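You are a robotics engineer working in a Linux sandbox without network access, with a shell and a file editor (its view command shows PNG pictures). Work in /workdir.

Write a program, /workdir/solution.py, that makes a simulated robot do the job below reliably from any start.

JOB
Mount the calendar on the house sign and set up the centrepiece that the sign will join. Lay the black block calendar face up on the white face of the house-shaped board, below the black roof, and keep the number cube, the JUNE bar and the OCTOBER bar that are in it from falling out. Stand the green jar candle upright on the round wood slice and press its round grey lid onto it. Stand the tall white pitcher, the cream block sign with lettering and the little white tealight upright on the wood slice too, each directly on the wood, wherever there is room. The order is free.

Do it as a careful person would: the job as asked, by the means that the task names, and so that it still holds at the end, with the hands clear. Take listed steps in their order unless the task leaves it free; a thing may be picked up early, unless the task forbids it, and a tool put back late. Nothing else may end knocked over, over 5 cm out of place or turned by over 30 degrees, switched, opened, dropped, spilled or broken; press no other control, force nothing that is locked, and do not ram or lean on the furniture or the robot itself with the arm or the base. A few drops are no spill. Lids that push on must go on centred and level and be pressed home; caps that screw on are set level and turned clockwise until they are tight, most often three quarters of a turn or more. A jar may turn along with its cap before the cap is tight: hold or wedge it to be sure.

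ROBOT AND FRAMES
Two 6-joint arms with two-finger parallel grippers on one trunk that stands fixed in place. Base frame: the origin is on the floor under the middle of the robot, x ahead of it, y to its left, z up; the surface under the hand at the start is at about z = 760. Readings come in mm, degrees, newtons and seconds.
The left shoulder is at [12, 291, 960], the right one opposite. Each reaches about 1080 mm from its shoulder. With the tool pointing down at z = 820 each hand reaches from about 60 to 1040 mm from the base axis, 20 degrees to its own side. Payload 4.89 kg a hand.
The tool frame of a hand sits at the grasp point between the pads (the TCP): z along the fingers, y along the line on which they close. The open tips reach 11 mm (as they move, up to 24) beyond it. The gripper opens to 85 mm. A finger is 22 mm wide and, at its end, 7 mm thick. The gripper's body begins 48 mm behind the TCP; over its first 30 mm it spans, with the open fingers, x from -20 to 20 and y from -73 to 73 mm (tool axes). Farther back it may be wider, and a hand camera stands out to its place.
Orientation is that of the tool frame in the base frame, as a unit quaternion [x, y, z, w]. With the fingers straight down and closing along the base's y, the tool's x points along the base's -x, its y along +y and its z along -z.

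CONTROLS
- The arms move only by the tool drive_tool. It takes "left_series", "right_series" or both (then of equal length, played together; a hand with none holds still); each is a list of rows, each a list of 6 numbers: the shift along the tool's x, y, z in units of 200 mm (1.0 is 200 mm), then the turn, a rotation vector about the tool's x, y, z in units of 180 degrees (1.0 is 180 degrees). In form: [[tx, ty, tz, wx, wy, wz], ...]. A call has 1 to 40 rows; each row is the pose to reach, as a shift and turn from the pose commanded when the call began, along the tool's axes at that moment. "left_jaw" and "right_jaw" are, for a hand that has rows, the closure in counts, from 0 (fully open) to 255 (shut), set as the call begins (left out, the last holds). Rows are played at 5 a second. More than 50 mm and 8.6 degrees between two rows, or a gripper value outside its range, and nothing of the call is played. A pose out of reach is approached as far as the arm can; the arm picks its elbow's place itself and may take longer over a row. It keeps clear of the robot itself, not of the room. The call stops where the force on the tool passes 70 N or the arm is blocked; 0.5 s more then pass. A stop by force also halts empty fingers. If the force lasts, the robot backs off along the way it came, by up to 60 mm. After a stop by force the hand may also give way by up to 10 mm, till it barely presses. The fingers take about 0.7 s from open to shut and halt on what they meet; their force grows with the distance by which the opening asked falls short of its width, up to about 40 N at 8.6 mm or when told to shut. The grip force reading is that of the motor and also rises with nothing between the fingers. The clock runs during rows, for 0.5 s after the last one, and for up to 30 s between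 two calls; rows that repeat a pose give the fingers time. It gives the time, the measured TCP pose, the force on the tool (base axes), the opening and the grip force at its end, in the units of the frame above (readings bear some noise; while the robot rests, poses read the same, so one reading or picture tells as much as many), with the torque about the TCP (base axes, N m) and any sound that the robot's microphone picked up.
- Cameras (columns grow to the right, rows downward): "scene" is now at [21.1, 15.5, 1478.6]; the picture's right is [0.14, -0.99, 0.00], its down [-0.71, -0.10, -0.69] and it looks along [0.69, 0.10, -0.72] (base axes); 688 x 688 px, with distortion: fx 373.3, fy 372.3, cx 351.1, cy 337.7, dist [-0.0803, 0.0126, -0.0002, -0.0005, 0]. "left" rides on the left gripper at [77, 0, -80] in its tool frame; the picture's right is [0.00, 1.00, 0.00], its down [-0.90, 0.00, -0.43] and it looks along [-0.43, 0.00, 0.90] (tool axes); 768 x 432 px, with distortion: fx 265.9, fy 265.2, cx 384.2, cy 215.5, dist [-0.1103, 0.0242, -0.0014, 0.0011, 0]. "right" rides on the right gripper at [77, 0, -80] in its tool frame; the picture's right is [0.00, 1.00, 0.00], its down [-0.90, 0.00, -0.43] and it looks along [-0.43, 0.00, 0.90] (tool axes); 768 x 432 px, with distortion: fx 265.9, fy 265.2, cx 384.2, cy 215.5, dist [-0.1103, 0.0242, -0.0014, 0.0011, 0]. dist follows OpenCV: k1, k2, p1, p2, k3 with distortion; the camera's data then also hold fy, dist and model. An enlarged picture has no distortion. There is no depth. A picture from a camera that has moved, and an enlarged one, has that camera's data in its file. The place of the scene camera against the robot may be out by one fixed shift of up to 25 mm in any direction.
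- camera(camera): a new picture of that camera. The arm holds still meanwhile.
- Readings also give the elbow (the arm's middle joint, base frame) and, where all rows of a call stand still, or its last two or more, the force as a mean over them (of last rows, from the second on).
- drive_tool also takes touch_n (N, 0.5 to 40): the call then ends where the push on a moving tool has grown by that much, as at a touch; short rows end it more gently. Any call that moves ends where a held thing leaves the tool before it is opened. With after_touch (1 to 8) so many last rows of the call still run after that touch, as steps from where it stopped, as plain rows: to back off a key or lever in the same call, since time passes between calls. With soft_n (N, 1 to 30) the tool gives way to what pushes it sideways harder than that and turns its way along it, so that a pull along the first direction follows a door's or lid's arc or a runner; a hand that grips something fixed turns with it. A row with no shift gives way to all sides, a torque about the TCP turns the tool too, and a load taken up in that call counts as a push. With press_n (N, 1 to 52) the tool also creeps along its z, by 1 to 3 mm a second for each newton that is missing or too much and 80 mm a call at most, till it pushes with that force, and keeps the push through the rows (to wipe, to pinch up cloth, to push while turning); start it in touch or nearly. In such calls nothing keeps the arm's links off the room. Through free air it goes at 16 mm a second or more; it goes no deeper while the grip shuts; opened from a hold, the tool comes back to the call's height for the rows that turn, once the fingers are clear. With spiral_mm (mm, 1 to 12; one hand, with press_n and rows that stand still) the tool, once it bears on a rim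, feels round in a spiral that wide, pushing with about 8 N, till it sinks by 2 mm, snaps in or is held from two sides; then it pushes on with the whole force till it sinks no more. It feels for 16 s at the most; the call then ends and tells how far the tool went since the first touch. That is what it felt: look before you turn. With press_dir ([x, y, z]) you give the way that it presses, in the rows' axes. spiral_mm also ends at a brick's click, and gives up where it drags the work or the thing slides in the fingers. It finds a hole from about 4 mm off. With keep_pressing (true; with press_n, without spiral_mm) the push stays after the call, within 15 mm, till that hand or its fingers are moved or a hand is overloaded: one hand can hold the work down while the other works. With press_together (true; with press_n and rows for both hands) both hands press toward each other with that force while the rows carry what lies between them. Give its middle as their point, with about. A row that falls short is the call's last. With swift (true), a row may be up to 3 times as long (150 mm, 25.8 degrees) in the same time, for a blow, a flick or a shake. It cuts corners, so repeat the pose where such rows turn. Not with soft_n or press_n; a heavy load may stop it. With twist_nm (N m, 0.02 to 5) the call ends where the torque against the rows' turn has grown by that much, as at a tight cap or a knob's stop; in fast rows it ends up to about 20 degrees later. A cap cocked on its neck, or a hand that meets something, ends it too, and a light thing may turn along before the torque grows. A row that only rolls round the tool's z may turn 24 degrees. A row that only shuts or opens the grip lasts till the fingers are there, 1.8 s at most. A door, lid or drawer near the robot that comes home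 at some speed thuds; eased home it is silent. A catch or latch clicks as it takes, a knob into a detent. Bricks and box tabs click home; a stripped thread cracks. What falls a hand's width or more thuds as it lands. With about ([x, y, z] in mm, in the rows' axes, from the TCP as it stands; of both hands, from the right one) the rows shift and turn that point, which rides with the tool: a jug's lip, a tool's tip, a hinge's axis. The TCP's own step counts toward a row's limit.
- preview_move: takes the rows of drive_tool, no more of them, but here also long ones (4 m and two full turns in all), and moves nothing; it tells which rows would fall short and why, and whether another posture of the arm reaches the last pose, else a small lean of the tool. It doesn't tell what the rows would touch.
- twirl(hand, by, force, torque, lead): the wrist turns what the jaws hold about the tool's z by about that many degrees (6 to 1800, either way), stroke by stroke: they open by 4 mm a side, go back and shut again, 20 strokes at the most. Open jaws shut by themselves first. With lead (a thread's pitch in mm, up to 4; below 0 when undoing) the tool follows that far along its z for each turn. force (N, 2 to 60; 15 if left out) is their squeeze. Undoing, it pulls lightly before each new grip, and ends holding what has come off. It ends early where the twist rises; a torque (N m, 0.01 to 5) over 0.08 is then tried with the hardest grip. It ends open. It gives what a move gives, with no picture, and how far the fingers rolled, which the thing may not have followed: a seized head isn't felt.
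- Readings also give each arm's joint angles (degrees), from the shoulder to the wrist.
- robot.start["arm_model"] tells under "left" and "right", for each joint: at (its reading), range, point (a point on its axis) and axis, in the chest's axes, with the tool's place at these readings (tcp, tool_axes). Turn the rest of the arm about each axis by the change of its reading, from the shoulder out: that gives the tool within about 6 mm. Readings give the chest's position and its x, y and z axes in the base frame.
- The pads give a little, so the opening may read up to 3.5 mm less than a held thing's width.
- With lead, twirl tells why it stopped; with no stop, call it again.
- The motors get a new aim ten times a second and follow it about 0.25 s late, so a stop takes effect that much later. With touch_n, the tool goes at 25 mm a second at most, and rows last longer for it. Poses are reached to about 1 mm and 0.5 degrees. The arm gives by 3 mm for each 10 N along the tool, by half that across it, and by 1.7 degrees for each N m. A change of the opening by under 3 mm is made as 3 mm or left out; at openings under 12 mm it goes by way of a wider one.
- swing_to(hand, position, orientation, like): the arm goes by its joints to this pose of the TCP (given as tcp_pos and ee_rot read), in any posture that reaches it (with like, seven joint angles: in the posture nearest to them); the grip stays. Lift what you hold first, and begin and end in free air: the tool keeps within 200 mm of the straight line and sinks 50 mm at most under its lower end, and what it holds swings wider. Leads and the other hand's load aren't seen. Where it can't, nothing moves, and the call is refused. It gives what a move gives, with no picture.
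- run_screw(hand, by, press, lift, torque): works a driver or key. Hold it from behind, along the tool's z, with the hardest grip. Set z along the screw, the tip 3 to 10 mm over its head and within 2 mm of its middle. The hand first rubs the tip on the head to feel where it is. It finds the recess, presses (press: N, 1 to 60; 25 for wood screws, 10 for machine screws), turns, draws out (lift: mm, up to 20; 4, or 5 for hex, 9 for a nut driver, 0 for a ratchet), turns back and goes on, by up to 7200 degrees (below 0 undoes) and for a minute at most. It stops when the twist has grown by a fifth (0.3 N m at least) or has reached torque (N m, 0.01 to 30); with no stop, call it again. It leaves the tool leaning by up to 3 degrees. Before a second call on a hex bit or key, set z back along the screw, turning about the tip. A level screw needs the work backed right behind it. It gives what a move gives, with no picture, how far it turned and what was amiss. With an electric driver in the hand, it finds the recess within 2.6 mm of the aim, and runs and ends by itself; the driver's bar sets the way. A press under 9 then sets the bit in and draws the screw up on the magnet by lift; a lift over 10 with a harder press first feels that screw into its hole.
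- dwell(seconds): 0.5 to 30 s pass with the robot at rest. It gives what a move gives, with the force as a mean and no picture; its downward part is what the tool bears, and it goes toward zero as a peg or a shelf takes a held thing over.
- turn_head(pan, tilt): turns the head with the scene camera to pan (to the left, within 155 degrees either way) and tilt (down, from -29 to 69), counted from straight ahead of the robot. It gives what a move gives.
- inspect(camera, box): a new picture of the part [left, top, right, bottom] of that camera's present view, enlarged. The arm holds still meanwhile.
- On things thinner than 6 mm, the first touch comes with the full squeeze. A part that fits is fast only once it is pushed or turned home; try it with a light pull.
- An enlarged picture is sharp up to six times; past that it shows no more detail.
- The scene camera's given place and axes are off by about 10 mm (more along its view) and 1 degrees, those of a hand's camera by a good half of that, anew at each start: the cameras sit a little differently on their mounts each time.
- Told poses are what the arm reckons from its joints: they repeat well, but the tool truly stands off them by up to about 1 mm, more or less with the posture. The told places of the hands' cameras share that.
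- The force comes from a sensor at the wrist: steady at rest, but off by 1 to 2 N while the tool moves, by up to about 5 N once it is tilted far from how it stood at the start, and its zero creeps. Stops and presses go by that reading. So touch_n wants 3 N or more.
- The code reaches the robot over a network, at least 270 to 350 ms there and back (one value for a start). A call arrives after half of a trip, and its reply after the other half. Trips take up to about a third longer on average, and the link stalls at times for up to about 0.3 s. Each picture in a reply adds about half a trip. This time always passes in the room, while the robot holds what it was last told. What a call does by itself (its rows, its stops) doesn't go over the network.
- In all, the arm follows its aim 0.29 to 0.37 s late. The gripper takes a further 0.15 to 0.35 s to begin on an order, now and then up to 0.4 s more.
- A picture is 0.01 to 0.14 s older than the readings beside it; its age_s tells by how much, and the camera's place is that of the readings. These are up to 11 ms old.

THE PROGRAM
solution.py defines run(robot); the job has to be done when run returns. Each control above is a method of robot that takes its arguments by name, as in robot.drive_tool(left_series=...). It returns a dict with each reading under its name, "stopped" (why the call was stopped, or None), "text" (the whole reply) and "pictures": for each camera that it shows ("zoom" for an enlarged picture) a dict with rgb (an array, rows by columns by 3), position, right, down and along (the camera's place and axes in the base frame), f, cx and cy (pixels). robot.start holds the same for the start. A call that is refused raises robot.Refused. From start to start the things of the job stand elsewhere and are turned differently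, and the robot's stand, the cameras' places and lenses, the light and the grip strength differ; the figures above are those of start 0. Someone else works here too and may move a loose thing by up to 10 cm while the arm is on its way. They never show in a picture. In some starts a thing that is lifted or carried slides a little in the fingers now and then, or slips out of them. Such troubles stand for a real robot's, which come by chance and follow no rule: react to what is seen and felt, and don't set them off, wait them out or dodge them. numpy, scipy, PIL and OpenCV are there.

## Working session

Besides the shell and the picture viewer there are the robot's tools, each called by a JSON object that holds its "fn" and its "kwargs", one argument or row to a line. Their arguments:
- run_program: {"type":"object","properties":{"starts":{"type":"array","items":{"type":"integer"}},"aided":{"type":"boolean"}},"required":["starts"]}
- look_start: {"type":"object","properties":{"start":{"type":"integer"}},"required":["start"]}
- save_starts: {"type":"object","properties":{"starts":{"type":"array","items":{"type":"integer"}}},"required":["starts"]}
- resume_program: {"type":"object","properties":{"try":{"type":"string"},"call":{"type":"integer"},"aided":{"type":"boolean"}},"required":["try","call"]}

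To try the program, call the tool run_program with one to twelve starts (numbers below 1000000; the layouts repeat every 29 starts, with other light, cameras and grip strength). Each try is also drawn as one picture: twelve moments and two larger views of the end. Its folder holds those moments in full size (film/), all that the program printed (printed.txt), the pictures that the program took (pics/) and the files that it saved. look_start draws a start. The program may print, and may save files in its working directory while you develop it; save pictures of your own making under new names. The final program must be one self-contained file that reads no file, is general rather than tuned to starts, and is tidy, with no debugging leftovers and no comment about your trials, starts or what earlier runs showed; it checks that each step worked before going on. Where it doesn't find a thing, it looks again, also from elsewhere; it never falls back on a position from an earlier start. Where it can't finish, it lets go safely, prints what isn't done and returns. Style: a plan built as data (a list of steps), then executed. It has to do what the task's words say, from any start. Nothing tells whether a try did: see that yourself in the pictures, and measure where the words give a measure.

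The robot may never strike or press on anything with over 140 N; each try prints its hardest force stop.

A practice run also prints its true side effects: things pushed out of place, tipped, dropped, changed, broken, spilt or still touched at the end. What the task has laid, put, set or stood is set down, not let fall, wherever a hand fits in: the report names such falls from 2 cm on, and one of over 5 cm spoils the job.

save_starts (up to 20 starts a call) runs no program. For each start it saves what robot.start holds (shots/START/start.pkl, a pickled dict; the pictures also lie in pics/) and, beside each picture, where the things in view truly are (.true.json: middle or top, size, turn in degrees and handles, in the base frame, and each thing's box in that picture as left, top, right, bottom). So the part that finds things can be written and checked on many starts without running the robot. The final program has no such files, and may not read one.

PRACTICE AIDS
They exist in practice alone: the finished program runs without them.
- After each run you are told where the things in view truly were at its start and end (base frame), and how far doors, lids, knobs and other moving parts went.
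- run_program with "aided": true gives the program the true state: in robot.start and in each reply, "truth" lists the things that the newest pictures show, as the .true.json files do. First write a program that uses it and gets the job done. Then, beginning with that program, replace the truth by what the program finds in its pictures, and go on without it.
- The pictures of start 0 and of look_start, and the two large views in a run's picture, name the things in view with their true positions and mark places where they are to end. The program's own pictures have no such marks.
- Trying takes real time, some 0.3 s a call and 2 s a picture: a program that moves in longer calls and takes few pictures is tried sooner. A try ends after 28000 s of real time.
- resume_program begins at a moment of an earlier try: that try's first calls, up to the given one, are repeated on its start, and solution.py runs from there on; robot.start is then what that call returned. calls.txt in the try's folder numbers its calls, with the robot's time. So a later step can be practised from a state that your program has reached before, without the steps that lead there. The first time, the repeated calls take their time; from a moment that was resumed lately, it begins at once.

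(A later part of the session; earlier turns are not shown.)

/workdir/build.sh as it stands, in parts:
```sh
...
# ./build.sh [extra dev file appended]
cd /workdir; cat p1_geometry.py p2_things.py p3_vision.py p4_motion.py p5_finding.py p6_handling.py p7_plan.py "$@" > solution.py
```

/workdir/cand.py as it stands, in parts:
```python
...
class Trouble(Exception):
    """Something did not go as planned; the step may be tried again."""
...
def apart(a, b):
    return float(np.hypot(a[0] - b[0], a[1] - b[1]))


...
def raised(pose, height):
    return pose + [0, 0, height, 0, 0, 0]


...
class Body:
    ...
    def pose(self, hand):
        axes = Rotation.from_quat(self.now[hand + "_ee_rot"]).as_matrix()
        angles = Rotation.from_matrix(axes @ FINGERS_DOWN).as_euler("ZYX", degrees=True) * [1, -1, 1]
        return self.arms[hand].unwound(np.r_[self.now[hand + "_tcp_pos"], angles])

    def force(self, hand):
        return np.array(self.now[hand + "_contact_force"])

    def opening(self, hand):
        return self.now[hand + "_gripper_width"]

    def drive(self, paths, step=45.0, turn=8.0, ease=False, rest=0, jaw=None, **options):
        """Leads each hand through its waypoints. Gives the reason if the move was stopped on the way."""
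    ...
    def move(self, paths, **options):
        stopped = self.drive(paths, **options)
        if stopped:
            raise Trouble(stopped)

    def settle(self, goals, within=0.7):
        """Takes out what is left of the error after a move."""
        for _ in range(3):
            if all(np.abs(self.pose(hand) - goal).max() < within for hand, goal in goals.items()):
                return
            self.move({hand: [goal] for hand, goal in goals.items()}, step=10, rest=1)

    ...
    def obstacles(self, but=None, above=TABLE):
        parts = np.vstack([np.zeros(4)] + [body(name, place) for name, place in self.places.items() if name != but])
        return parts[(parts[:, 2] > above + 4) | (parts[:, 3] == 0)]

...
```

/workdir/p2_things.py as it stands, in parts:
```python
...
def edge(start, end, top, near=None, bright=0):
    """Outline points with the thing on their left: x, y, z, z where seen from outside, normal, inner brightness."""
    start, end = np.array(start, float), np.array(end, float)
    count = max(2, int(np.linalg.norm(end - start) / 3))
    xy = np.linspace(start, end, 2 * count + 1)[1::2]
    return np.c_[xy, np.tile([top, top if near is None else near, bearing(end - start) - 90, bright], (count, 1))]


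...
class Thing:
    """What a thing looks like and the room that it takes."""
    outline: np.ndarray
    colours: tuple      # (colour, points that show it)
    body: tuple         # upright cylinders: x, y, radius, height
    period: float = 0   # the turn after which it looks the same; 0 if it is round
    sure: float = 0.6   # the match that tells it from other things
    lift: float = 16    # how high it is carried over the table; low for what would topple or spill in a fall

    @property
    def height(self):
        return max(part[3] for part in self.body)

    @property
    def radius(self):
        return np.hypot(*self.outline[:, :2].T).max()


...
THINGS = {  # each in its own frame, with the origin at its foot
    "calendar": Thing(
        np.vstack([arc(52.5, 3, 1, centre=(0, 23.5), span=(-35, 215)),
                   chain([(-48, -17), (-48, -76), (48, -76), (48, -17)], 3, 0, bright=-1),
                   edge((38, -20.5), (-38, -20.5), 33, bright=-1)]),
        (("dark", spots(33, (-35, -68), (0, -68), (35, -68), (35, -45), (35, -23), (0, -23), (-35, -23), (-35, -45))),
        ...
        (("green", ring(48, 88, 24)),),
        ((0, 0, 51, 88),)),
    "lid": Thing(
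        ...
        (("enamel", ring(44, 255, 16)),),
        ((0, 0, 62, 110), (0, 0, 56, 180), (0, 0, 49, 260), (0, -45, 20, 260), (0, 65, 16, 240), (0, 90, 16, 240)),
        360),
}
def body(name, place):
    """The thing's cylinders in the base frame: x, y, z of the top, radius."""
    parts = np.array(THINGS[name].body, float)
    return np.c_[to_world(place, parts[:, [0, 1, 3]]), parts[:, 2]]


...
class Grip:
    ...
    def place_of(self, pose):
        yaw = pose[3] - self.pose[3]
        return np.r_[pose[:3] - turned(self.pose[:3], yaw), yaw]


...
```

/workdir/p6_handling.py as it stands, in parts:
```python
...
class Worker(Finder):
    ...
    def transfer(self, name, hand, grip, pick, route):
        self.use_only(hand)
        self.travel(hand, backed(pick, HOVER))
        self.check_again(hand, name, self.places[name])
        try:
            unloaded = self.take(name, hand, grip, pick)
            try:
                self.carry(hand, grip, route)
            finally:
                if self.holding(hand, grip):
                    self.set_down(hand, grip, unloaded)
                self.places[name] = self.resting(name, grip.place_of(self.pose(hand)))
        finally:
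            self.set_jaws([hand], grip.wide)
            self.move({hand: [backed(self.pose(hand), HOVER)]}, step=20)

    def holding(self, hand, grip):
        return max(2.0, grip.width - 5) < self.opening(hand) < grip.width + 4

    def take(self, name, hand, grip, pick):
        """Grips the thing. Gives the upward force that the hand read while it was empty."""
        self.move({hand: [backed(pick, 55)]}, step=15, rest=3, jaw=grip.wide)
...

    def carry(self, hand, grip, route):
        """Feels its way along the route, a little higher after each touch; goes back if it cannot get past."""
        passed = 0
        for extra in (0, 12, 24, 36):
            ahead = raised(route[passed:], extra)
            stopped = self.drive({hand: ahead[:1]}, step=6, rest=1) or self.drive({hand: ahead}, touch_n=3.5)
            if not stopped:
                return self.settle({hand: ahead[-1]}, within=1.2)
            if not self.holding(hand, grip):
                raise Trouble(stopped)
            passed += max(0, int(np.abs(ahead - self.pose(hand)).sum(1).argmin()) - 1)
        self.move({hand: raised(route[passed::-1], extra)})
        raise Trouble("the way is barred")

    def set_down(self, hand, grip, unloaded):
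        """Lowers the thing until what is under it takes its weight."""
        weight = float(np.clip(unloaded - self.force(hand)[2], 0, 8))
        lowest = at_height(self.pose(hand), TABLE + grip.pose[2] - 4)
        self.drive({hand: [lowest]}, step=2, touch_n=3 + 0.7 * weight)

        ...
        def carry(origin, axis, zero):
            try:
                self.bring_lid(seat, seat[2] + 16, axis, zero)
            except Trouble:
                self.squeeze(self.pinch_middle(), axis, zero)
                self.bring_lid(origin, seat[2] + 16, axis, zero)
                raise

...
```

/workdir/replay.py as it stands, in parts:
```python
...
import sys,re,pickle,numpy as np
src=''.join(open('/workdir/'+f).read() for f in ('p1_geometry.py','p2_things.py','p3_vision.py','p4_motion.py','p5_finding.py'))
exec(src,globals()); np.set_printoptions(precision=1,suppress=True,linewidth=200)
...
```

```bash
cd /workdir && cat dev.py exp4.py fuzz.py lg.sh ends.py odd.py
```

```text
# ======== development harness (not part of the final program)
import pickle, time, functools, builtins, traceback
np.set_printoptions(precision=1, suppress=True, linewidth=200)
_LOG = []; _W = []; _PICS = []
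def log(*a):
    t = _W[0].now['t'] if _W else 0
    with open('log.txt', 'a') as f: f.write(f'[{t:6.1f} #{len(_LOG)}] ' + ' '.join(str(x) for x in a) + '\n')
def print(*a):
    builtins.print(f"[{_W[0].now['t']:.0f}]", *a); log('PRINT', *a)
def _wrap(cls, name, show):
    f = getattr(cls, name)
    def g(self, *a, **k):
        r = f(self, *a, **k); show(self, r, *a, **k); return r
    setattr(cls, name, g)
def _before(cls, name, show):
    f = getattr(cls, name)
    def g(self, *a, **k):
        show(self, *a, **k); return f(self, *a, **k)
    setattr(cls, name, g)
def _call(self, r, control, **k):
    if not _W: _W.append(self)
    _LOG.append(control)
    if control == 'drive_tool':
        hs = [h for h in SIDE if h + '_series' in k]
        opt = {x: y for x, y in k.items() if 'series' not in x}
        heard = [l for l in r['text'].splitlines() if l.startswith('heard')]
        log('   drive', len(k[hs[0] + '_series']), opt, *[f"{h[0]} {self.pose(h)} F{self.force(h)} w{self.opening(h)}" for h in hs], r['stopped'] or '', *heard)
    if control == 'inspect': _PICS.append((len(_LOG), k['camera'], r['pictures']['zoom']))
_wrap(Body, 'call', _call)
_wrap(Finder, 'locate', lambda s, r, v, n, near: log('locate', n, 'pic', len(_PICS), f'{r[0]:.2f}', r[1], 'near', near))
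_before(Worker, 'transfer', lambda s, n, h, g, pick, route: log('TRANSFER', n, h, pick, '->', route[-1], 'w', g.width, 'z', ''.join(f'{z - g.pose[2] - 760:.0f} ' for z in route[::3, 2])))
def _check(self, hand, name, place, f=Finder.check_again):
    pic = self.picture; keep = []
    self.picture = lambda *a: keep.append(pic(*a)) or keep[-1]
    try: return f(self, hand, name, place)
    finally:
        del self.picture
        if keep:
            q, p = fit_outline(View(keep[0], self.fixes[hand]), THINGS[name], place); log('check', name, 'pic', len(_PICS), f'{q:.2f}', p - place)
Finder.check_again = _check
def _take(self, name, hand, grip, pick, f=Worker.take):
    sj = self.set_jaws
    def spy(hands, opening):
        q, p = fit(self.view(hand, [100, 60, 668, 432]), THINGS[name], self.places[name]); log('atgrip', name, 'pic', len(_PICS), f'{q:.2f}', p - self.places[name])
        sj(hands, opening)
    self.set_jaws = spy
    try: return f(self, name, hand, grip, pick)
    finally: del self.set_jaws
_run = run
def run(robot):
    try: _run(robot)
    finally:
        if _W:
            log('END', _W[0].places)
            pickle.dump((_PICS, _W[0].fixes), open('pics.pkl', 'wb'))

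# ======== experiment: load along legged carries
def _legs(self, hand, grip, route):
    def row(tag):
        tq = np.array(self.now[hand + '_wrist_torque']) @ tool_axes(self.pose(hand))
        log('LEG', tag, 'w', grip.width, 'z %.0f' % (self.pose(hand)[2] - grip.pose[2] - 760), 'h %.0f' % self.pose(hand)[3], 'F', self.force(hand), 'T', (tq * 100).round(), 'gf', self.now[hand + '_grasp_force'], 'op', self.opening(hand))
    row('gripped')
    self.move({hand: route[:1]}, step=6, rest=3); row('lifted')
    for start in range(1, len(route), 4):
        st = self.drive({hand: route[start:start + 4]}, touch_n=3.5, rest=3 * (start // 4 % 2)); row(('rest ' if start // 4 % 2 else 'plain') + (' STOP' if st else ''))
        if st: raise Trouble(st)
    self.settle({hand: route[-1]}, within=1.2)
_carry = Worker.carry
Worker.carry = lambda s, h, g, r: (_legs if g.width < 30 else _carry)(s, h, g, r)
_sd = Worker.set_down
def _set_down(s, h, g, u):
    _sd(s, h, g, u); log('LEG down unloaded', u, 'z %.1f' % (s.pose(h)[2] - g.pose[2] - 760))
Worker.set_down = _set_down
"""fuzz.py MODULE N [move]: runs the whole plan on a kinematic stand-in over the 29 layouts with noise; lists the troubles."""
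import sys,pickle,types,importlib,io,contextlib,time,os
os.environ['OMP_NUM_THREADS']=os.environ['OPENBLAS_NUM_THREADS']='1'
import numpy as np
S=importlib.import_module(sys.argv[1]); globals().update({k:v for k,v in vars(S).items() if not k.startswith('__')})
from plan_sim import world,FakeView
MOVE=len(sys.argv)>3
class V(FakeView):
    def hide(s,*a): pass
def install(s,seed):
    rng=np.random.default_rng(seed*100+s); T=world(s)
    T.setdefault('tealight',T['slice']+[206,-180,0,0]); T.setdefault('sign',T['slice']+[0,-480,0,30]); T.setdefault('pitcher',T['slice']+[-30,400,0,30])
    def shove(n):
        for _ in range(50):
            p=T[n]+np.r_[rng.uniform(30,100)*direction(rng.uniform(0,360))[:2],0,rng.uniform(-20,20)]
            others=np.vstack([body(m,q) for m,q in T.items() if m!=n])
            if side_gaps(n,p,others).min()>10 and p[0]>T['slice'][0]-150: T[n]=p; return
    moved=None
    if MOVE: moved=rng.choice(['calendar','jar','sign','tealight','pitcher','lid']); shove(moved)
    st=pickle.load(open(f'/workdir/shots/{s}/start.pkl','rb'))
    class W(S.Worker):
        def __init__(w,robot):
            Body.__init__(w,robot); w.fixes,w.last_view,w.overview={}, {}, []; w.blocked=[]; w.lid_pressed=False
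            w.P={h:Body.pose(w,h) for h in SIDE}
        def pose(w,h): return w.arms[h].unwound(w.P[h])
        def drive(w,paths,**k):
            for h,p in paths.items(): w.P[h]=np.array(p[-1],float)+rng.normal(0,1,6)*[.5,.5,.5,.25,.25,.25]
        def settle(w,*a,**k): pass
        def call(w,*a,**k): pass
        def force(w,h): return np.zeros(3)
        def picture(w,*a): return None
        def view(w,*a): return V(T['slice'])
        def calibrate_camera(w,h):
            real=S.calibrate; S.calibrate=lambda p: np.zeros(6)
            try: Finder.calibrate_camera(w,h)
            finally: S.calibrate=real
        def guesses(w,n):
            if n in w.places: yield w.places[n]
            else: w.park_both()
            for _ in range(2): yield T[n]+np.r_[rng.normal(0,14,2),0,0]
        def locate(w,v,n,near): return (0.9,T[n]+np.r_[rng.normal(0,.7,2),0,rng.normal(0,.5)]) if apart(near,T[n])<140 else (0,near)
        def check_again(w,*a): pass
        def clutter(w,*a): return rng.uniform(0,6) if a[0]=='tealight' else 0
        def holding(w,*a): return True
        def set_down(w,h,g,u):
            w.P[h]=at_height(w.P[h],w.resting(w.n,g.place_of(w.P[h]))[2]+g.pose[2])
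        def transfer(w,n,*a):
            w.n=n; before=w.places[n]; super().transfer(n,*a); T[n]=w.places[n]+np.r_[rng.normal(0,1.2,2),0,rng.normal(0,1)]
        def squeeze(w,*a): pass
        def bring_lid(w,goal,height,axis,zero):
            w.shift_pinch(goal,axis); T['lid']=T['jar']+[0,0,85,0]; w.places['lid']=T['lid'].copy(); w.lid_fast=True
        def centre_lid(w): pass
    S.Worker=W
    return types.SimpleNamespace(start=st),moved
BASE=S.Worker
def one(a):
    s,seed=a; S.Worker=BASE; robot,moved=install(s,seed); out=io.StringIO(); t=time.time()
    S.PLAN[:]=[S.Step(p.what,getattr(S.Worker,p.holds.__name__),getattr(S.Worker,p.do.__name__),p.arguments) for p in S.PLAN]
    with contextlib.redirect_stdout(out): S.run(robot)
    return s,seed,moved,out.getvalue().strip().splitlines(),time.time()-t
if __name__=='__main__':
    import multiprocessing as mp
    a,b=(map(int,sys.argv[2].split(':')) if ':' in sys.argv[2] else (0,int(sys.argv[2])))
    jobs=[(s,k) for k in range(a,b) for s in range(29)]; bad=odd=0
    with mp.Pool(os.cpu_count()) as pool:
        for s,k,m,lines,t in pool.imap(one,jobs):
            if lines!=['All done.']:
                odd+=1; bad+=lines[-1]!='All done.'; print(s,k,m,round(t),dict(Counter(lines)),flush=True)
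    print(len(jobs),'runs',odd,'odd',bad,'failed')
#!/bin/bash
# lg.sh RUN t0 t1 : log lines in a time window
awk -v a=$2 -v b=$3 '{t=$0; sub(/^\[ */,"",t); t=t+0; if (t>=a && t<=b) print}' /workdir/runs/$1/log.txt | sed -E "s/ +/ /g; s/\[ /[/g; s/the commanded pose.*//; s/'//g" | cut -c1-${4:-220}
"""ends.py PREFIX: the last close-ups of the calendar and of the jar in each run -> /tmp/m.png"""
import sys,glob,json,numpy as np
from PIL import Image,ImageDraw
STAND={}
from tr import truth
tiles=[]
for d in sorted(glob.glob(f'/workdir/runs/{sys.argv[1]}*')):
    s=int(d.split('start')[-1]); c=np.array(truth(s%29)['wood slice top']['top'],float)
    for target,half in ((c+[348,-109,-10],100),(c+[22,-75,95],115)):
        for f in sorted(glob.glob(d+'/pics/*_zoom.json'))[::-1]:
            j=json.load(open(f)); v=target-j['position']; z=v@j['along']; im=Image.open(f[:-4]+'png')
            x,y=j['cx']+j['f']*(v@j['right'])/z, j['cy']+j['f']*(v@j['down'])/z
            if 0<z<(460 if half==100 else 340) and abs(x-im.width/2)<45 and abs(y-im.height/2)<45:
                r=half*j['f']/z; t=im.crop((x-r,y-r,x+r,y+r)).resize((240,240),Image.LANCZOS); ImageDraw.Draw(t).text((3,3),str(s),fill=(255,0,0)); tiles.append(t); break
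        else: tiles.append(Image.new('RGB',(240,240)))
m=Image.new('RGB',(240*6,240*((len(tiles)+5)//6)))
for n,t in enumerate(tiles): m.paste(t,(240*(n%6),240*(n//6)))
m.save('/tmp/m.png')
"""odd.py RUN...: unusual things in a log: stops in carries, set-down heights, prints, sounds, low matches"""
import sys,re,glob,numpy as np
for run in sys.argv[1:]:
  for d in sorted(glob.glob(f'/workdir/runs/{run}*')):
    out=[]; name=None; lid=[]
    for l in open(d+'/log.txt'):
        t=l[1:7].strip(); l=re.sub(r'\[ +','[',re.sub(' +',' ',l.strip()))
        m=re.search(r'TRANSFER (\w+) (\w+) \[.*?\] -> \[(.*?)\]',l)
        if m: name=m[1]; zs=l.split(' z ')[1].split(); z=float(m[3].split()[2])-(float(zs[-1])-(5 if float(m[3].split()[0])>830 else 25))
        if 'PRINT' in l and 'All done' not in l: out.append(f'{t} '+l.split('PRINT')[1].split(':',1)[-1][:70])
        if 'heard' in l: out.append(f'{t} '+l[l.index('heard'):][:30])
        if 'stopped' in l:
            k=re.search(r"touch_n': ([\d.]+)",l); p=re.search(r' [lr] \[(.*?)\]',l)
            if k and k[1] not in('3.5','4') and 'changed by' in l:
                dz=float(p[1].split()[2])-z
                if abs(dz)>2.5: out.append(f'{t} {name} down {dz:+.0f}')
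            elif k and k[1]=='4' and 'w0.0' in l: out.append(f"press z{float(p[1].split()[2]):.0f}")
            else: out.append(f'{t} {name} STOP '+l[l.index('stopped')+8:][:62])
        m=re.search(r'(locate|check) (\w+) pic (\d+) ([\d.]+)',l)
        if m and float(m[4])<0.5: out.append(f'{t} {m[1]} {m[2]} pic{m[3]} {m[4]}')
    print(d.split('/')[-1],' | '.join(out))
```

```bash
cd /workdir && ls runs | tail -30 && grep -E "LEG|TRANSFER|PRINT" runs/042_start451/log.txt | sed -E "s/ +/ /g" | cut -c1-200 | head -150
```

```text
034_start419
034_start420
035_start421
035_start422
035_start423
035_start424
035_start425
035_start426
035_start427
035_start428
036_start421
037_start450
037_start451
037_start452
037_start453
037_start454
037_start455
037_start456
037_start457
037_start458
037_start459
037_start460
037_start461
038_start451
039_start451
040_start451
041_start451
042_start201
042_start451
042_start454
[ 162.9 #69] TRANSFER calendar left [886. 81.2 789.6 -96.1 0. 0. ] -> [633.9 60.1 824.6 -30. 0. 0. ] w 51 z 20 35 35 35 35 35 35 35 
[ 193.4 #77] LEG down unloaded 0.7 z 25.1
[ 210.6 #84] TRANSFER calendar right [634.4 58.8 814.6 -30.4 0. 0. ] -> [874.1 -77.8 809.6 77.1 0. 0. ] w 51 z 35 35 35 35 35 35 20 20 20 20 
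[ 244.9 #93] LEG down unloaded -0.1 z 5.7
[ 261.5 #103] TRANSFER tealight right [ 779.8 -189.3 786.5 -45. 0. 0. ] -> [672.9 8. 828.5 0. 0. 0. ] w 38 z 42 42 42 42 42 42 42 
[ 292.5 #112] LEG down unloaded -0.3 z 27.2
[ 307.0 #122] TRANSFER jar right [ 583.7 -275.5 849.4 0. 0. 0. ] -> [ 592.9 -103.2 884.4 0. 0. 0. ] w 5 z 16 35 35 35 35 35 
[ 318.5 #127] LEG gripped w 5 z -0 h -0 F [-0.6 1.4 -0.3] T [ 5. 5. -9.] gf 34.6 op 6.4
[ 320.8 #128] LEG lifted w 5 z 16 h -0 F [-0.1 -0.1 -6.9] T [27. -2. 1.] gf 35.1 op 6.4
[ 324.0 #129] LEG plain w 5 z 35 h 0 F [ 0. -0.7 -7.4] T [18. -3. 1.] gf 34.5 op 6.4
[ 326.9 #130] LEG rest STOP w 5 z 35 h 0 F [-0.9 0.3 -6.2] T [ 34. -15. 2.] gf 35.0 op 6.4
[ 329.2 #131] LEG down unloaded -0.5 z 27.1
[ 333.9 #133] PRINT stand the jar candle on the wood slice: stopped in row 5 (right hand): the force on the tool changed by as much as was asked; the commanded pose now lies on the row's line, as far 
[ 351.5 #144] TRANSFER jar right [ 601.8 -195.2 849.4 15. 0. 0. ] -> [ 605.5 -101.3 884.4 15. 0. 0. ] w 5 z 35 35 35 35 
[ 364.9 #150] PRINT stand the jar candle on the wood slice: the fingers met something on their way to the jar
[ 382.6 #161] TRANSFER jar right [ 565.3 -107.6 849.4 30. 0. 0. ] -> [569.1 -13.3 884.4 30. 0. 0. ] w 5 z 35 35 35 35 
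[ 396.1 #167] PRINT stand the jar candle on the wood slice: the fingers met something on their way to the jar
[ 413.2 #178] TRANSFER jar right [ 576.5 -195.1 849.4 -15. 0. 0. ] -> [ 580.9 -101.5 884.4 -15. 0. 0. ] w 5 z 35 35 35 35 
[ 427.2 #184] PRINT stand the jar candle on the wood slice: the fingers met something on their way to the jar
[ 443.8 #195] TRANSFER jar right [ 602.4 -239.2 849.4 15. 0. 0. ] -> [ 605.2 -101.4 884.4 15. 0. 0. ] w 5 z 35 35 35 35 35 
[ 460.6 #202] PRINT stand the jar candle on the wood slice: the fingers closed to 10 mm, not on the jar
[ 481.2 #217] TRANSFER jar right [ 604.4 -238.3 849.4 15. 0. 0. ] -> [ 605.2 -101.6 884.4 15. 0. 0. ] w 5 z 35 35 35 35 35 
[ 498.2 #224] PRINT stand the jar candle on the wood slice: the fingers closed to 11 mm, not on the jar
[ 643.9 #300] PRINT stand the jar candle on the wood slice: the jar is not to be seen
[ 657.4 #305] TRANSFER sign right [ 564.9 -405.8 818.6 48.1 0. 0. ] -> [482.7 28.5 953.6 90. 0. 0. ] w 25 z 116 116 116 116 116 116 135 135 135 135 135 135 135 135 
[ 671.2 #310] LEG gripped w 25 z 0 h 48 F [-0.2 0.2 -0.7] T [10. 2. -3.] gf 35.2 op 24.8
[ 676.8 #311] LEG lifted w 25 z 116 h 48 F [-0.3 -0.5 -1.7] T [-1. -7. 2.] gf 34.8 op 24.8
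[ 679.7 #312] LEG plain w 25 z 116 h 52 F [ 0.7 -0.7 -1.6] T [-12. -4. 3.] gf 34.2 op 24.8
[ 683.3 #313] LEG rest w 25 z 116 h 56 F [-0.2 -1. -1.8] T [ -4. -14. 1.] gf 35.0 op 24.8
[ 686.1 #314] LEG plain w 25 z 116 h 61 F [ 0.3 0.4 -1.9] T [0. 7. 0.] gf 34.3 op 24.8
[ 690.1 #315] LEG rest w 25 z 135 h 65 F [-0.8 -0.3 -1.8] T [10. -6. 2.] gf 34.9 op 24.8
[ 693.0 #316] LEG plain w 25 z 135 h 69 F [-0.3 -0.7 -2. ] T [ 1. -10. 1.] gf 35.1 op 24.8
[ 696.5 #317] LEG rest w 25 z 135 h 73 F [ 0.1 0.2 -1.8] T [-1. 1. 1.] gf 34.6 op 24.8
[ 699.5 #318] LEG plain w 25 z 135 h 77 F [ 0.2 0.3 -2.1] T [-0. 3. 1.] gf 34.6 op 24.8
[ 703.0 #319] LEG rest w 25 z 135 h 81 F [ 0.7 -0.4 -2. ] T [-11. -4. 1.] gf 34.7 op 24.8
[ 705.9 #320] LEG plain w 25 z 135 h 86 F [ 0.8 0.1 -1.4] T [-9. 5. -0.] gf 34.9 op 24.8
[ 709.4 #321] LEG rest w 25 z 135 h 90 F [-0.2 0.2 -1.8] T [5. 2. 1.] gf 34.7 op 24.8
[ 722.9 #323] LEG down unloaded -0.9 z 25.3
[ 739.1 #333] TRANSFER jar right [ 594.6 -242.9 849.4 -0. 0. 0. ] -> [ 593.1 -103. 884.4 0. 0. 0. ] w 5 z 35 35 35 35 35 
[ 755.2 #340] PRINT stand the jar candle on the wood slice: the fingers closed to 11 mm, not on the jar
[ 908.7 #416] PRINT stand the jar candle on the wood slice: the jar is not to be seen
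[ 957.7 #442] PRINT lay the lid on the jar: the jar is not on the slice yet
[ 973.9 #453] PRINT press the lid home: the lid is not on the jar
[ 984.6 #458] TRANSFER pitcher left [ 441.5 430. 1005. 6.4 0. -6. ] -> [ 592.9 134.9 1040. 0. 0. -6. ] w 7 z 16 16 16 16 35 35 35 35 35 35 
[ 996.7 #463] LEG gripped w 7 z -0 h 6 F [-0.2 -0.9 0.3] T [-11. 3. 2.] gf 34.5 op 6.0
[ 999.0 #464] LEG lifted w 7 z 16 h 6 F [ 0. -0.1 -3.8] T [-14. 2. 6.] gf 34.9 op 6.0
[1002.0 #465] LEG plain w 7 z 16 h 5 F [-0.1 -0.4 -3.6] T [-14. -0. 3.] gf 34.4 op 6.0
[1005.4 #466] LEG rest w 7 z 16 h 4 F [ 0.1 -0.4 -3.7] T [-16. 5. 4.] gf 34.4 op 6.0
[1008.8 #467] LEG plain w 7 z 35 h 4 F [-0.2 -0.4 -4. ] T [-18. 0. 5.] gf 34.5 op 6.0
[1012.3 #468] LEG rest w 7 z 35 h 2 F [-0.2 -0.3 -3.8] T [-14. -4. 6.] gf 34.7 op 6.0
[1015.3 #469] LEG plain w 7 z 35 h 2 F [-0.4 -0.4 -3.7] T [-15. -6. 7.] gf 34.4 op 6.0
[1018.8 #470] LEG rest w 7 z 35 h 1 F [ 0.1 -0.3 -3.7] T [-14. 2. 3.] gf 34.5 op 6.0
[1021.7 #471] LEG plain w 7 z 35 h 0 F [ 0.3 -0.1 -3.7] T [-13. 8. 3.] gf 33.4 op 6.0
[1024.3 #472] LEG down unloaded 0.2 z 24.6
[1056.8 #490] TRANSFER jar right [ 595.2 -247.1 849.4 -0. 0. 0. ] -> [ 593.2 -102.3 884.4 0. 0. 0. ] w 5 z 35 35 35 35 35 
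[1073.3 #497] PRINT stand the jar candle on the wood slice: the fingers closed to 10 mm, not on the jar
[1080.1 #501] TRANSFER jar right [ 594.6 -250.5 849.4 0. 0. 0. ] -> [ 592.9 -102.7 884.4 -0. 0. 0. ] w 5 z 35 35 35 35 35 
[1096.3 #508] PRINT stand the jar candle on the wood slice: the fingers closed to 10 mm, not on the jar
[1103.5 #512] TRANSFER jar right [ 593.9 -254.7 849.4 -0. 0. 0. ] -> [ 593.1 -102.9 884.4 0. 0. 0. ] w 5 z 35 35 35 35 35 
[1120.0 #519] PRINT stand the jar candle on the wood slice: the fingers closed to 10 mm, not on the jar
[1128.0 #523] TRANSFER jar right [ 596.2 -259.1 849.4 -0. 0. 0. ] -> [ 593.3 -102.8 884.4 0. 0. 0. ] w 5 z 35 35 35 35 35 
[1140.7 #529] LEG gripped w 5 z 0 h 0 F [0. 0.1 1.3] T [-63. 1. -3.] gf 34.7 op 8.8
[1143.5 #530] LEG lifted w 5 z 35 h -0 F [-0.2 -1. -7.5] T [13. -2. 0.] gf 32.3 op 4.3
[1146.3 #531] LEG plain w 5 z 35 h 0 F [ 0.5 -0.9 -7.5] T [17. 7. -1.] gf 32.2 op 4.3
[1149.7 #532] LEG rest w 5 z 35 h 0 F [-0.1 -0.8 -6.8] T [19. 0. -1.] gf 32.3 op 4.3
[1152.5 #533] LEG plain w 5 z 35 h 0 F [-0.7 -1.1 -7. ] T [ 12. -12. 0.] gf 32.5 op 4.3
[1155.0 #534] LEG rest w 5 z 35 h 0 F [ 0.5 -0.9 -6.9] T [17. 6. -4.] gf 31.9 op 4.3
[1157.1 #535] LEG down unloaded -0.8 z 29.7
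[1174.6 #545] PRINT lay the lid on the jar: there is no room for two hands round the lid
[1180.3 #549] PRINT press the lid home: the lid is not on the jar
[1224.8 #571] PRINT lay the lid on the jar: there is no room for two hands round the lid
[1230.5 #575] PRINT press the lid home: the lid is not on the jar
[1247.9 #581] PRINT Not done: lay the lid on the jar; press the lid home
```

```bash
cd /workdir && sed -n 190,215p runs/037_start451/calls.txt | cut -c1-260; cat exp_state.py; cat runs/042_start451/printed.txt
```

```text
190 463.3 s drive_tool
191 465.1 s drive_tool
192 465.4 s inspect
193 470.2 s drive_tool
194 472.6 s drive_tool
195 473.0 s inspect
196 475.3 s drive_tool
197 475.6 s inspect
198 478.3 s drive_tool
199 482.2 s drive_tool
200 484.8 s drive_tool
201 486.6 s drive_tool
202 494.9 s drive_tool
203 496.9 s drive_tool
204 501.1 s drive_tool
205 502.9 s drive_tool
206 509.3 s drive_tool
207 512.5 s drive_tool
208 515.5 s drive_tool
209 517.8 s drive_tool
210 519.8 s drive_tool
211 520.1 s inspect
212 522.1 s drive_tool
213 522.4 s inspect
214 527.1 s drive_tool
215 528.4 s turn_head
import re
def restore(robot, run, call):
    if 'arm_model' not in robot.start:
        s = pickle.load(open('/workdir/shots/0/start.pkl', 'rb')); robot.start['arm_model'] = s['arm_model']
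    robot.start.setdefault('pictures', {}).setdefault('scene', pickle.load(open('/workdir/shots/0/start.pkl', 'rb'))['pictures']['scene'])
    w = Worker(robot); w.fixes = pickle.load(open(f'/workdir/runs/{run}/pics.pkl', 'rb'))[1]
    for l in open(f'/workdir/runs/{run}/log.txt'):
        m = re.search(r'#(\d+)\] locate (\w+) pic \d+ ([\d.]+) \[(.*?)\]', l)
        if m and int(m[1]) <= call and float(m[3]) > 0.6: w.places[m[2]] = np.array([float(x) for x in m[4].split()])
    return w
[334] stand the jar candle on the wood slice: stopped in row 5 (right hand): the force on the tool changed by as much as was asked; the commanded pose now lies on the row's line, as far along as the tool got
[365] stand the jar candle on the wood slice: the fingers met something on their way to the jar
[396] stand the jar candle on the wood slice: the fingers met something on their way to the jar
[427] stand the jar candle on the wood slice: the fingers met something on their way to the jar
[461] stand the jar candle on the wood slice: the fingers closed to 10 mm, not on the jar
[498] stand the jar candle on the wood slice: the fingers closed to 11 mm, not on the jar
[644] stand the jar candle on the wood slice: the jar is not to be seen
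[755] stand the jar candle on the wood slice: the fingers closed to 11 mm, not on the jar
[909] stand the jar candle on the wood slice: the jar is not to be seen
[958] lay the lid on the jar: the jar is not on the slice yet
[974] press the lid home: the lid is not on the jar
[1073] stand the jar candle on the wood slice: the fingers closed to 10 mm, not on the jar
[1096] stand the jar candle on the wood slice: the fingers closed to 10 mm, not on the jar
[1120] stand the jar candle on the wood slice: the fingers closed to 10 mm, not on the jar
[1175] lay the lid on the jar: there is no room for two hands round the lid
[1180] press the lid home: the lid is not on the jar
[1225] lay the lid on the jar: there is no room for two hands round the lid
[1230] press the lid home: the lid is not on the jar
[1248] Not done: lay the lid on the jar; press the lid home
```

```bash
cd /workdir && for r in 038 039 040 041; do echo == $r; cat runs/${r}_start451/printed.txt | cut -c1-400 | head -30; done; cat exp3.py | head -40
```

```text
== 038
{'left_tcp_pos': [592.6, 135.9, 1064.1], 'left_ee_rot': [0.001, 0.999, -0.052, 0.002], 'left_contact_force': [-1.3, 2.2, -2.1], 'left_wrist_torque': [0.05, -0.06, 0.0], 'left_gripper_width': 6.4, 'left_grasp_force': 34.8, 'left_joint angles': [12.9, 12.4, 0.0, 88.3, 102.2, 84.3, 12.9], 'left_elbow': [146.9, 393.0, 1375.0]}
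t: 509.3
left_tcp_pos: [592.6, 135.9, 1064.1]
left_ee_rot: [0.001, 0.999, -0.052, 0.002]
left_contact_force: [-1.3, 2.2, -2.1]
left_wrist_torque: [0.05, -0.06, 0.0]
left_gripper_width: 6.4
left_grasp_force: 34.8
left_joint angles: [12.9, 12.4, 0.0, 88.3, 102.2, 84.3, 12.9]
left_elbow: [146.9, 393.0, 1375.0]
right_tcp_pos: [330.3, -620.2, 1178.8]
right_ee_rot: [0.501, 0.865, 0.0, -0.003]
right_contact_force: [0.6, -0.2, -0.6]
right_wrist_torque: [0.02, 0.08, 0.0]
right_gripper_width: 85.3
right_grasp_force: 0.0
right_joint angles: [-59.9, -24.3, 0.0, 103.4, 78.8, 90.2, 0.3]
right_elbow: [-22.0,
[{'name': 'white pitcher', 'centre': [593.0, 169.0, 911.0], 'size': [124.0, 166.0, 260.0], 'yaw': -106.0, 'tilt': 36, 'foot_top_z': [753.0, 1069.0]}]
== 039
{'tcp_pos': [441.4, 430.2, 1020.9], 'ee_rot': [-0.057, 0.997, -0.052, 0.002], 'contact_force': [-0.4, 0.5, -3.5], 'wrist_torque': [0.06, -0.05, -0.03], 'gripper_width': 6.0, 'grasp_force': 34.4} None
[{'name': 'white pitcher', 'centre': [466.0, 389.0, 906.0], 'size': [124.0, 166.0, 260.0], 'yaw': -84.0, 'tilt': 0, 'foot_top_z': [775.0, 1037.0]}]
== 040
{'tcp_pos': [514.4, 288.8, 1042.0], 'ee_rot': [-0.028, 0.998, -0.054, 0.004], 'contact_force': [-0.4, 0.7, -0.6], 'wrist_torque': [0.02, -0.08, -0.03], 'gripper_width': 7.6, 'grasp_force': 0.4} stopped in row 16 (left hand): the force on the tool changed by as much as was asked; the commanded pose now lies on the row's line, as far along as the tool got
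[{'name': 'white pitcher', 'centre': [537.0, 250.0, 894.0], 'size': [124.0, 166.0, 260.0], 'yaw': -89.0, 'tilt': 3, 'foot_top_z': [760.0, 1028.0]}]
== 041
{'tcp_pos': [544.7, 230.1, 1052.9], 'ee_rot': [-0.018, 0.998, -0.057, 0.004], 'contact_force': [0.0, 1.1, -1.1], 'wrist_torque': [0.22, -0.17, -0.01], 'gripper_width': 6.9, 'grasp_force': 34.9} stopped in row 9 (left hand): the force on the tool changed by as much as was asked; the commanded pose now lies on the row's line, as far along as the tool got
[{'name': 'white pitcher', 'centre': [556.0, 216.0, 900.0], 'size': [124.0, 166.0, 260.0], 'yaw': -93.0, 'tilt': 15, 'foot_top_z': [752.0, 1047.0]}]
def run(robot):
    w = restore(robot, '029_start300', 142)
    true = w.places['jar'].copy()
    w.places['jar'] = true + [0, 150, 0, 0]
    try: w.lay_lid()
    except Trouble as t: print(t, w.places['lid'])
    w.places['jar'] = true
    print(carry_out(w, PLAN[-3]), carry_out(w, PLAN[-2]), w.lid_fast, w.places['lid'] - true)
```

```bash
cd /workdir && cp p6_handling.py old/p6_before_slide.py && cp p2_things.py old/p2_before_slide.py && python - <<'EOF'
import re
p=open('p6_handling.py').read()
p=p.replace("""                self.carry(hand, grip, route)
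""","""                self.carry(name, hand, grip, route, unloaded)
""")
p=p.replace("""    def holding(self, hand, grip):
        return max(2.0, grip.width - 5) < self.opening(hand) < grip.width + 4
""","""    def holding(self, hand, grip):
        \"\"\"Whether the fingers squeeze something as wide as the grip; a thin wall may be caught at a slant.\"\"\"
        fits = max(2.0, grip.width - 5) < self.opening(hand) < max(14.0, grip.width + 4)
        return fits and self.now[hand + "_grasp_force"] > 5
""")
old=p[p.index("    def carry(self, hand, grip, route):"):p.index("    def set_down(")]
new='''    def carry(self, name, hand, grip, route, unloaded):
        """Feels its way along the route, a little higher after each touch; goes back if it cannot get past.

        A thing that has slid down to rest is left there to be gripped anew, unless it rests on an edge.
        """
        def at_rest():
            return THINGS[name].weight and unloaded - self.force(hand)[2] < THINGS[name].weight / 2

        passed = 0
        for extra in (0, 12, 24, 36):
            ahead = raised(route[passed:], extra)
            stopped = self.drive({hand: ahead[:1]}, step=6, rest=2)
            if at_rest():
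                raise Trouble(f"the {name} does not come up with the hand")
            if not (stopped or self.drive({hand: ahead}, touch_n=3.5)):
                return self.settle({hand: ahead[-1]}, within=1.2)
            if not self.holding(hand, grip) or (at_rest() and not self.on_edge(name, grip.place_of(self.pose(hand)))):
                raise Trouble(f"the {name} has slipped")
            passed += max(0, int(np.abs(ahead - self.pose(hand)).sum(1).argmin()) - 1)
        self.move({hand: raised(route[passed::-1], extra)})
        raise Trouble("the way is barred")

    def on_edge(self, name, place):
        """Whether the thing's foot is over the edge of another, so that it might not stand level."""
        foot = body(name, place)[0]
        return any(-45 < apart(part, foot) - part[3] < foot[3] for part in self.obstacles(name)[1:])

'''
p=p.replace(old,new)
open('p6_handling.py','w').write(p)
p=open('p2_things.py').read()
p=p.replace("""    lift: float = 16    # how high it is carried over the table; low for what would topple or spill in a fall
""","""    lift: float = 16    # how high it is carried over the table; low for what would topple or spill in a fall
    weight: float = 0   # in newtons; 0 if it is too light for the wrist to feel
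""")
p=p.replace("""        ((0, 0, 51, 88),)),""","""        ((0, 0, 51, 88),), weight=6.2),""")
p=p.replace("""(0, 90, 16, 240)),
        360),""","""(0, 90, 16, 240)),
        360, weight=3.3),""")
open('p2_things.py','w').write(p)
EOF
grep -n "weight" p2_things.py; grep -E "locate jar" runs/042_start451/log.txt | sed -E "s/ +/ /g" | cut -c1-140 | head -70
```

```text
39:    weight: float = 0   # in newtons; 0 if it is too light for the wrist to feel
75:        ((0, 0, 51, 88),), weight=6.2),
94:        360, weight=3.3),
[ 132.8 #54] locate jar pic 24 1.00 [ 583.9 -227.6 760. 0. ] near [ 604. -246. 785. 0.]
[ 307.0 #122] locate jar pic 44 1.00 [ 583.7 -227.5 760. 0. ] near [ 583.9 -227.6 760. 0. ]
[ 339.0 #137] locate jar pic 47 0.46 [ 589.3 -147.9 760. 0. ] near [ 588.1 -146.9 760. -0. ]
[ 351.5 #144] locate jar pic 51 0.68 [ 589.4 -148.9 760. 0. ] near [ 631. -174. 785. 0.]
[ 370.2 #154] locate jar pic 54 0.59 [ 592.3 -145.2 760. 0. ] near [ 589.4 -148.9 760. 0. ]
[ 382.6 #161] locate jar pic 58 0.64 [ 589.3 -149.1 760. 0. ] near [ 631. -174. 785. 0.]
[ 400.8 #171] locate jar pic 61 0.53 [ 591.3 -146.6 760. 0. ] near [ 589.3 -149.1 760. 0. ]
[ 413.2 #178] locate jar pic 65 0.63 [ 588.9 -148.7 760. 0. ] near [ 631. -174. 785. 0.]
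[ 432.3 #188] locate jar pic 68 0.49 [ 591.4 -192. 760. 0. ] near [ 588.9 -148.7 760. 0. ]
[ 443.8 #195] locate jar pic 72 0.68 [ 590. -192.8 760. 0. ] near [ 604. -207. 785. 0.]
[ 466.3 #206] locate jar pic 75 0.58 [ 592.6 -194.3 760. 0. ] near [ 590. -192.8 760. 0. ]
[ 477.5 #213] locate jar pic 79 0.45 [ 587.7 -195.2 760. 0. ] near [ 637. -219. 760. 0.]
[ 479.4 #215] locate jar pic 80 0.52 [ 590.8 -195.1 760. 0. ] near [ 587.7 -195.2 760. 0. ]
[ 481.2 #217] locate jar pic 81 0.71 [ 592. -191.9 760. 0. ] near [ 562. -174. 785. 0.]
[ 503.8 #228] locate jar pic 84 0.43 [ 593.7 -198.7 760. 0. ] near [ 592. -191.9 760. 0. ]
[ 515.2 #235] locate jar pic 88 0.70 [ 592.2 -196.5 760. 0. ] near [ 637. -222. 760. 0.]
[ 517.2 #237] locate jar pic 89 0.50 [ 593.2 -196.4 760. 0. ] near [ 592.2 -196.5 760. 0. ]
[ 519.1 #239] locate jar pic 90 0.52 [ 593.9 -197.5 760. 0. ] near [ 565. -177. 785. 0.]
[ 527.7 #242] locate jar pic 91 0.00 [955. 324. 765. 0.] near [955. 324. 765. 0.]
[ 539.6 #249] locate jar pic 95 0.65 [ 590.3 -195.4 760. 0. ] near [ 637. -222. 760. 0.]
[ 541.6 #251] locate jar pic 96 0.43 [ 593.5 -198.5 760. 0. ] near [ 590.3 -195.4 760. 0. ]
[ 543.4 #253] locate jar pic 97 0.56 [ 595.4 -197.3 760. 0. ] near [ 565. -177. 785. 0.]
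[ 552.1 #256] locate jar pic 98 0.00 [925. 312. 785. 0.] near [925. 312. 785. 0.]
[ 560.4 #259] locate jar pic 99 0.00 [ 500. -600. 760. 0.] near [ 500. -600. 760. 0.]
[ 563.5 #261] locate jar pic 100 0.04 [ 594.7 -220.4 760. 0. ] near [ 500. -360. 760. 0.]
[ 566.6 #263] locate jar pic 101 0.50 [ 594.4 -193.1 760. 0. ] near [ 500. -120. 760. 0.]
[ 568.8 #265] locate jar pic 102 0.45 [ 594.7 -198.4 760. 0. ] near [ 594.4 -193.1 760. 0. ]
[ 577.0 #268] locate jar pic 103 0.00 [500. 120. 760. 0.] near [500. 120. 760. 0.]
[ 579.6 #270] locate jar pic 104 0.00 [500. 360. 760. 0.] near [500. 360. 760. 0.]
[ 584.5 #272] locate jar pic 105 0.00 [500. 600. 760. 0.] near [500. 600. 760. 0.]
[ 590.8 #275] locate jar pic 106 0.01 [ 802.7 -480.3 760. 0. ] near [ 730. -600. 760. 0.]
[ 593.6 #277] locate jar pic 107 0.01 [ 795.7 -420.5 760. 0. ] near [ 730. -360. 760. 0.]
[ 596.4 #279] locate jar pic 108 0.22 [ 609.2 -157.1 760. 0. ] near [ 730. -120. 760. 0.]
[ 606.4 #282] locate jar pic 109 0.00 [730. 120. 760. 0.] near [730. 120. 760. 0.]
[ 610.1 #284] locate jar pic 110 0.00 [730. 360. 760. 0.] near [730. 360. 760. 0.]
[ 613.1 #286] locate jar pic 111 0.00 [730. 600. 760. 0.] near [730. 600. 760. 0.]
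[ 621.6 #289] locate jar pic 112 0.00 [ 960. -600. 760. 0.] near [ 960. -600. 760. 0.]
[ 624.5 #291] locate jar pic 113 0.00 [ 960. -360. 760. 0.] near [ 960. -360. 760. 0.]
[ 627.2 #293] locate jar pic 114 0.00 [ 960. -120. 760. 0.] near [ 960. -120. 760. 0.]
[ 637.3 #296] locate jar pic 115 0.00 [960. 120. 760. 0.] near [960. 120. 760. 0.]
[ 640.1 #298] locate jar pic 116 0.00 [960. 360. 760. 0.] near [960. 360. 760. 0.]
[ 643.9 #300] locate jar pic 117 0.00 [960. 600. 760. 0.] near [960. 600. 760. 0.]
[ 739.1 #333] locate jar pic 124 0.69 [ 594.6 -194.9 760. 0. ] near [ 592. -191.9 760. 0. ]
[ 760.9 #344] locate jar pic 127 0.51 [ 596.4 -201.4 760. 0. ] near [ 594.6 -194.9 760. 0. ]
[ 773.0 #351] locate jar pic 131 0.67 [ 595. -199.3 760. 0. ] near [ 640. -225. 760. 0.]
[ 775.9 #353] locate jar pic 132 0.50 [ 595.3 -201.2 760. 0. ] near [ 595. -199.3 760. 0. ]
[ 784.5 #356] locate jar pic 133 0.00 [925. 312. 785. 0.] near [925. 312. 785. 0.]
[ 787.3 #358] locate jar pic 134 0.00 [1141. 72. 785. 0.] near [1141. 72. 785. 0.]
[ 799.9 #365] locate jar pic 138 0.72 [ 595. -199.2 760. 0. ] near [ 640. -225. 760. 0.]
[ 801.9 #367] locate jar pic 139 0.48 [ 595.7 -201.1 760. 0. ] near [ 595. -199.2 760. 0. ]
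[ 810.3 #370] locate jar pic 140 0.00 [955. 324. 765. 0.] near [955. 324. 765. 0.]
[ 813.2 #372] locate jar pic 141 0.00 [1141. 72. 785. 0.] near [1141. 72. 785. 0.]
[ 822.0 #375] locate jar pic 142 0.00 [ 500. -600. 760. 0.] near [ 500. -600. 760. 0.]
[ 824.9 #377] locate jar pic 143 0.05 [ 597.2 -220.9 760. 0. ] near [ 500. -360. 760. 0.]
[ 828.0 #379] locate jar pic 144 0.54 [ 596. -196.8 760. 0. ] near [ 500. -120. 760. 0.]
[ 830.2 #381] locate jar pic 145 0.54 [ 596.2 -201. 760. 0. ] near [ 596. -196.8 760. 0. ]
[ 838.3 #384] locate jar pic 146 0.00 [500. 120. 760. 0.] near [500. 120. 760. 0.]
[ 841.9 #386] locate jar pic 147 0.00 [500. 360. 760. 0.] near [500. 360. 760. 0.]
[ 846.3 #388] locate jar pic 148 0.00 [500. 600. 760. 0.] near [500. 600. 760. 0.]
[ 853.0 #391] locate jar pic 149 0.01 [ 803.6 -479.7 760. 0. ] near [ 730. -600. 760. 0.]
[ 855.8 #393] locate jar pic 150 0.09 [ 613.7 -220.8 760. 0. ] near [ 730. -360. 760. 0.]
[ 858.6 #395] locate jar pic 151 0.19 [ 613.7 -173.3 760. 0. ] near [ 730. -120. 760. 0.]
[ 869.6 #398] locate jar pic 152 0.00 [730. 120. 760. 0.] near [730. 120. 760. 0.]
[ 873.4 #400] locate jar pic 153 0.00 [730. 360. 760. 0.] near [730. 360. 760. 0.]
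[ 876.2 #402] locate jar pic 154 0.00 [730. 600. 760. 0.] near [730. 600. 760. 0.]
[ 885.7 #405] locate jar pic 155 0.00 [ 960. -600. 760. 0.] near [ 960. -600. 760. 0.]
[ 888.5 #407] locate jar pic 156 0.00 [ 960. -360. 760. 0.] near [ 960. -360. 760. 0.]
[ 892.2 #409] locate jar pic 157 0.00 [ 960. -120. 760. 0.] near [ 960. -120. 760. 0.]
[ 902.2 #412] locate jar pic 158 0.00 [960. 120. 760. 0.] near [960. 120. 760. 0.]
[ 905.0 #414] locate jar pic 159 0.00 [960. 360. 760. 0.] near [960. 360. 760. 0.]
```

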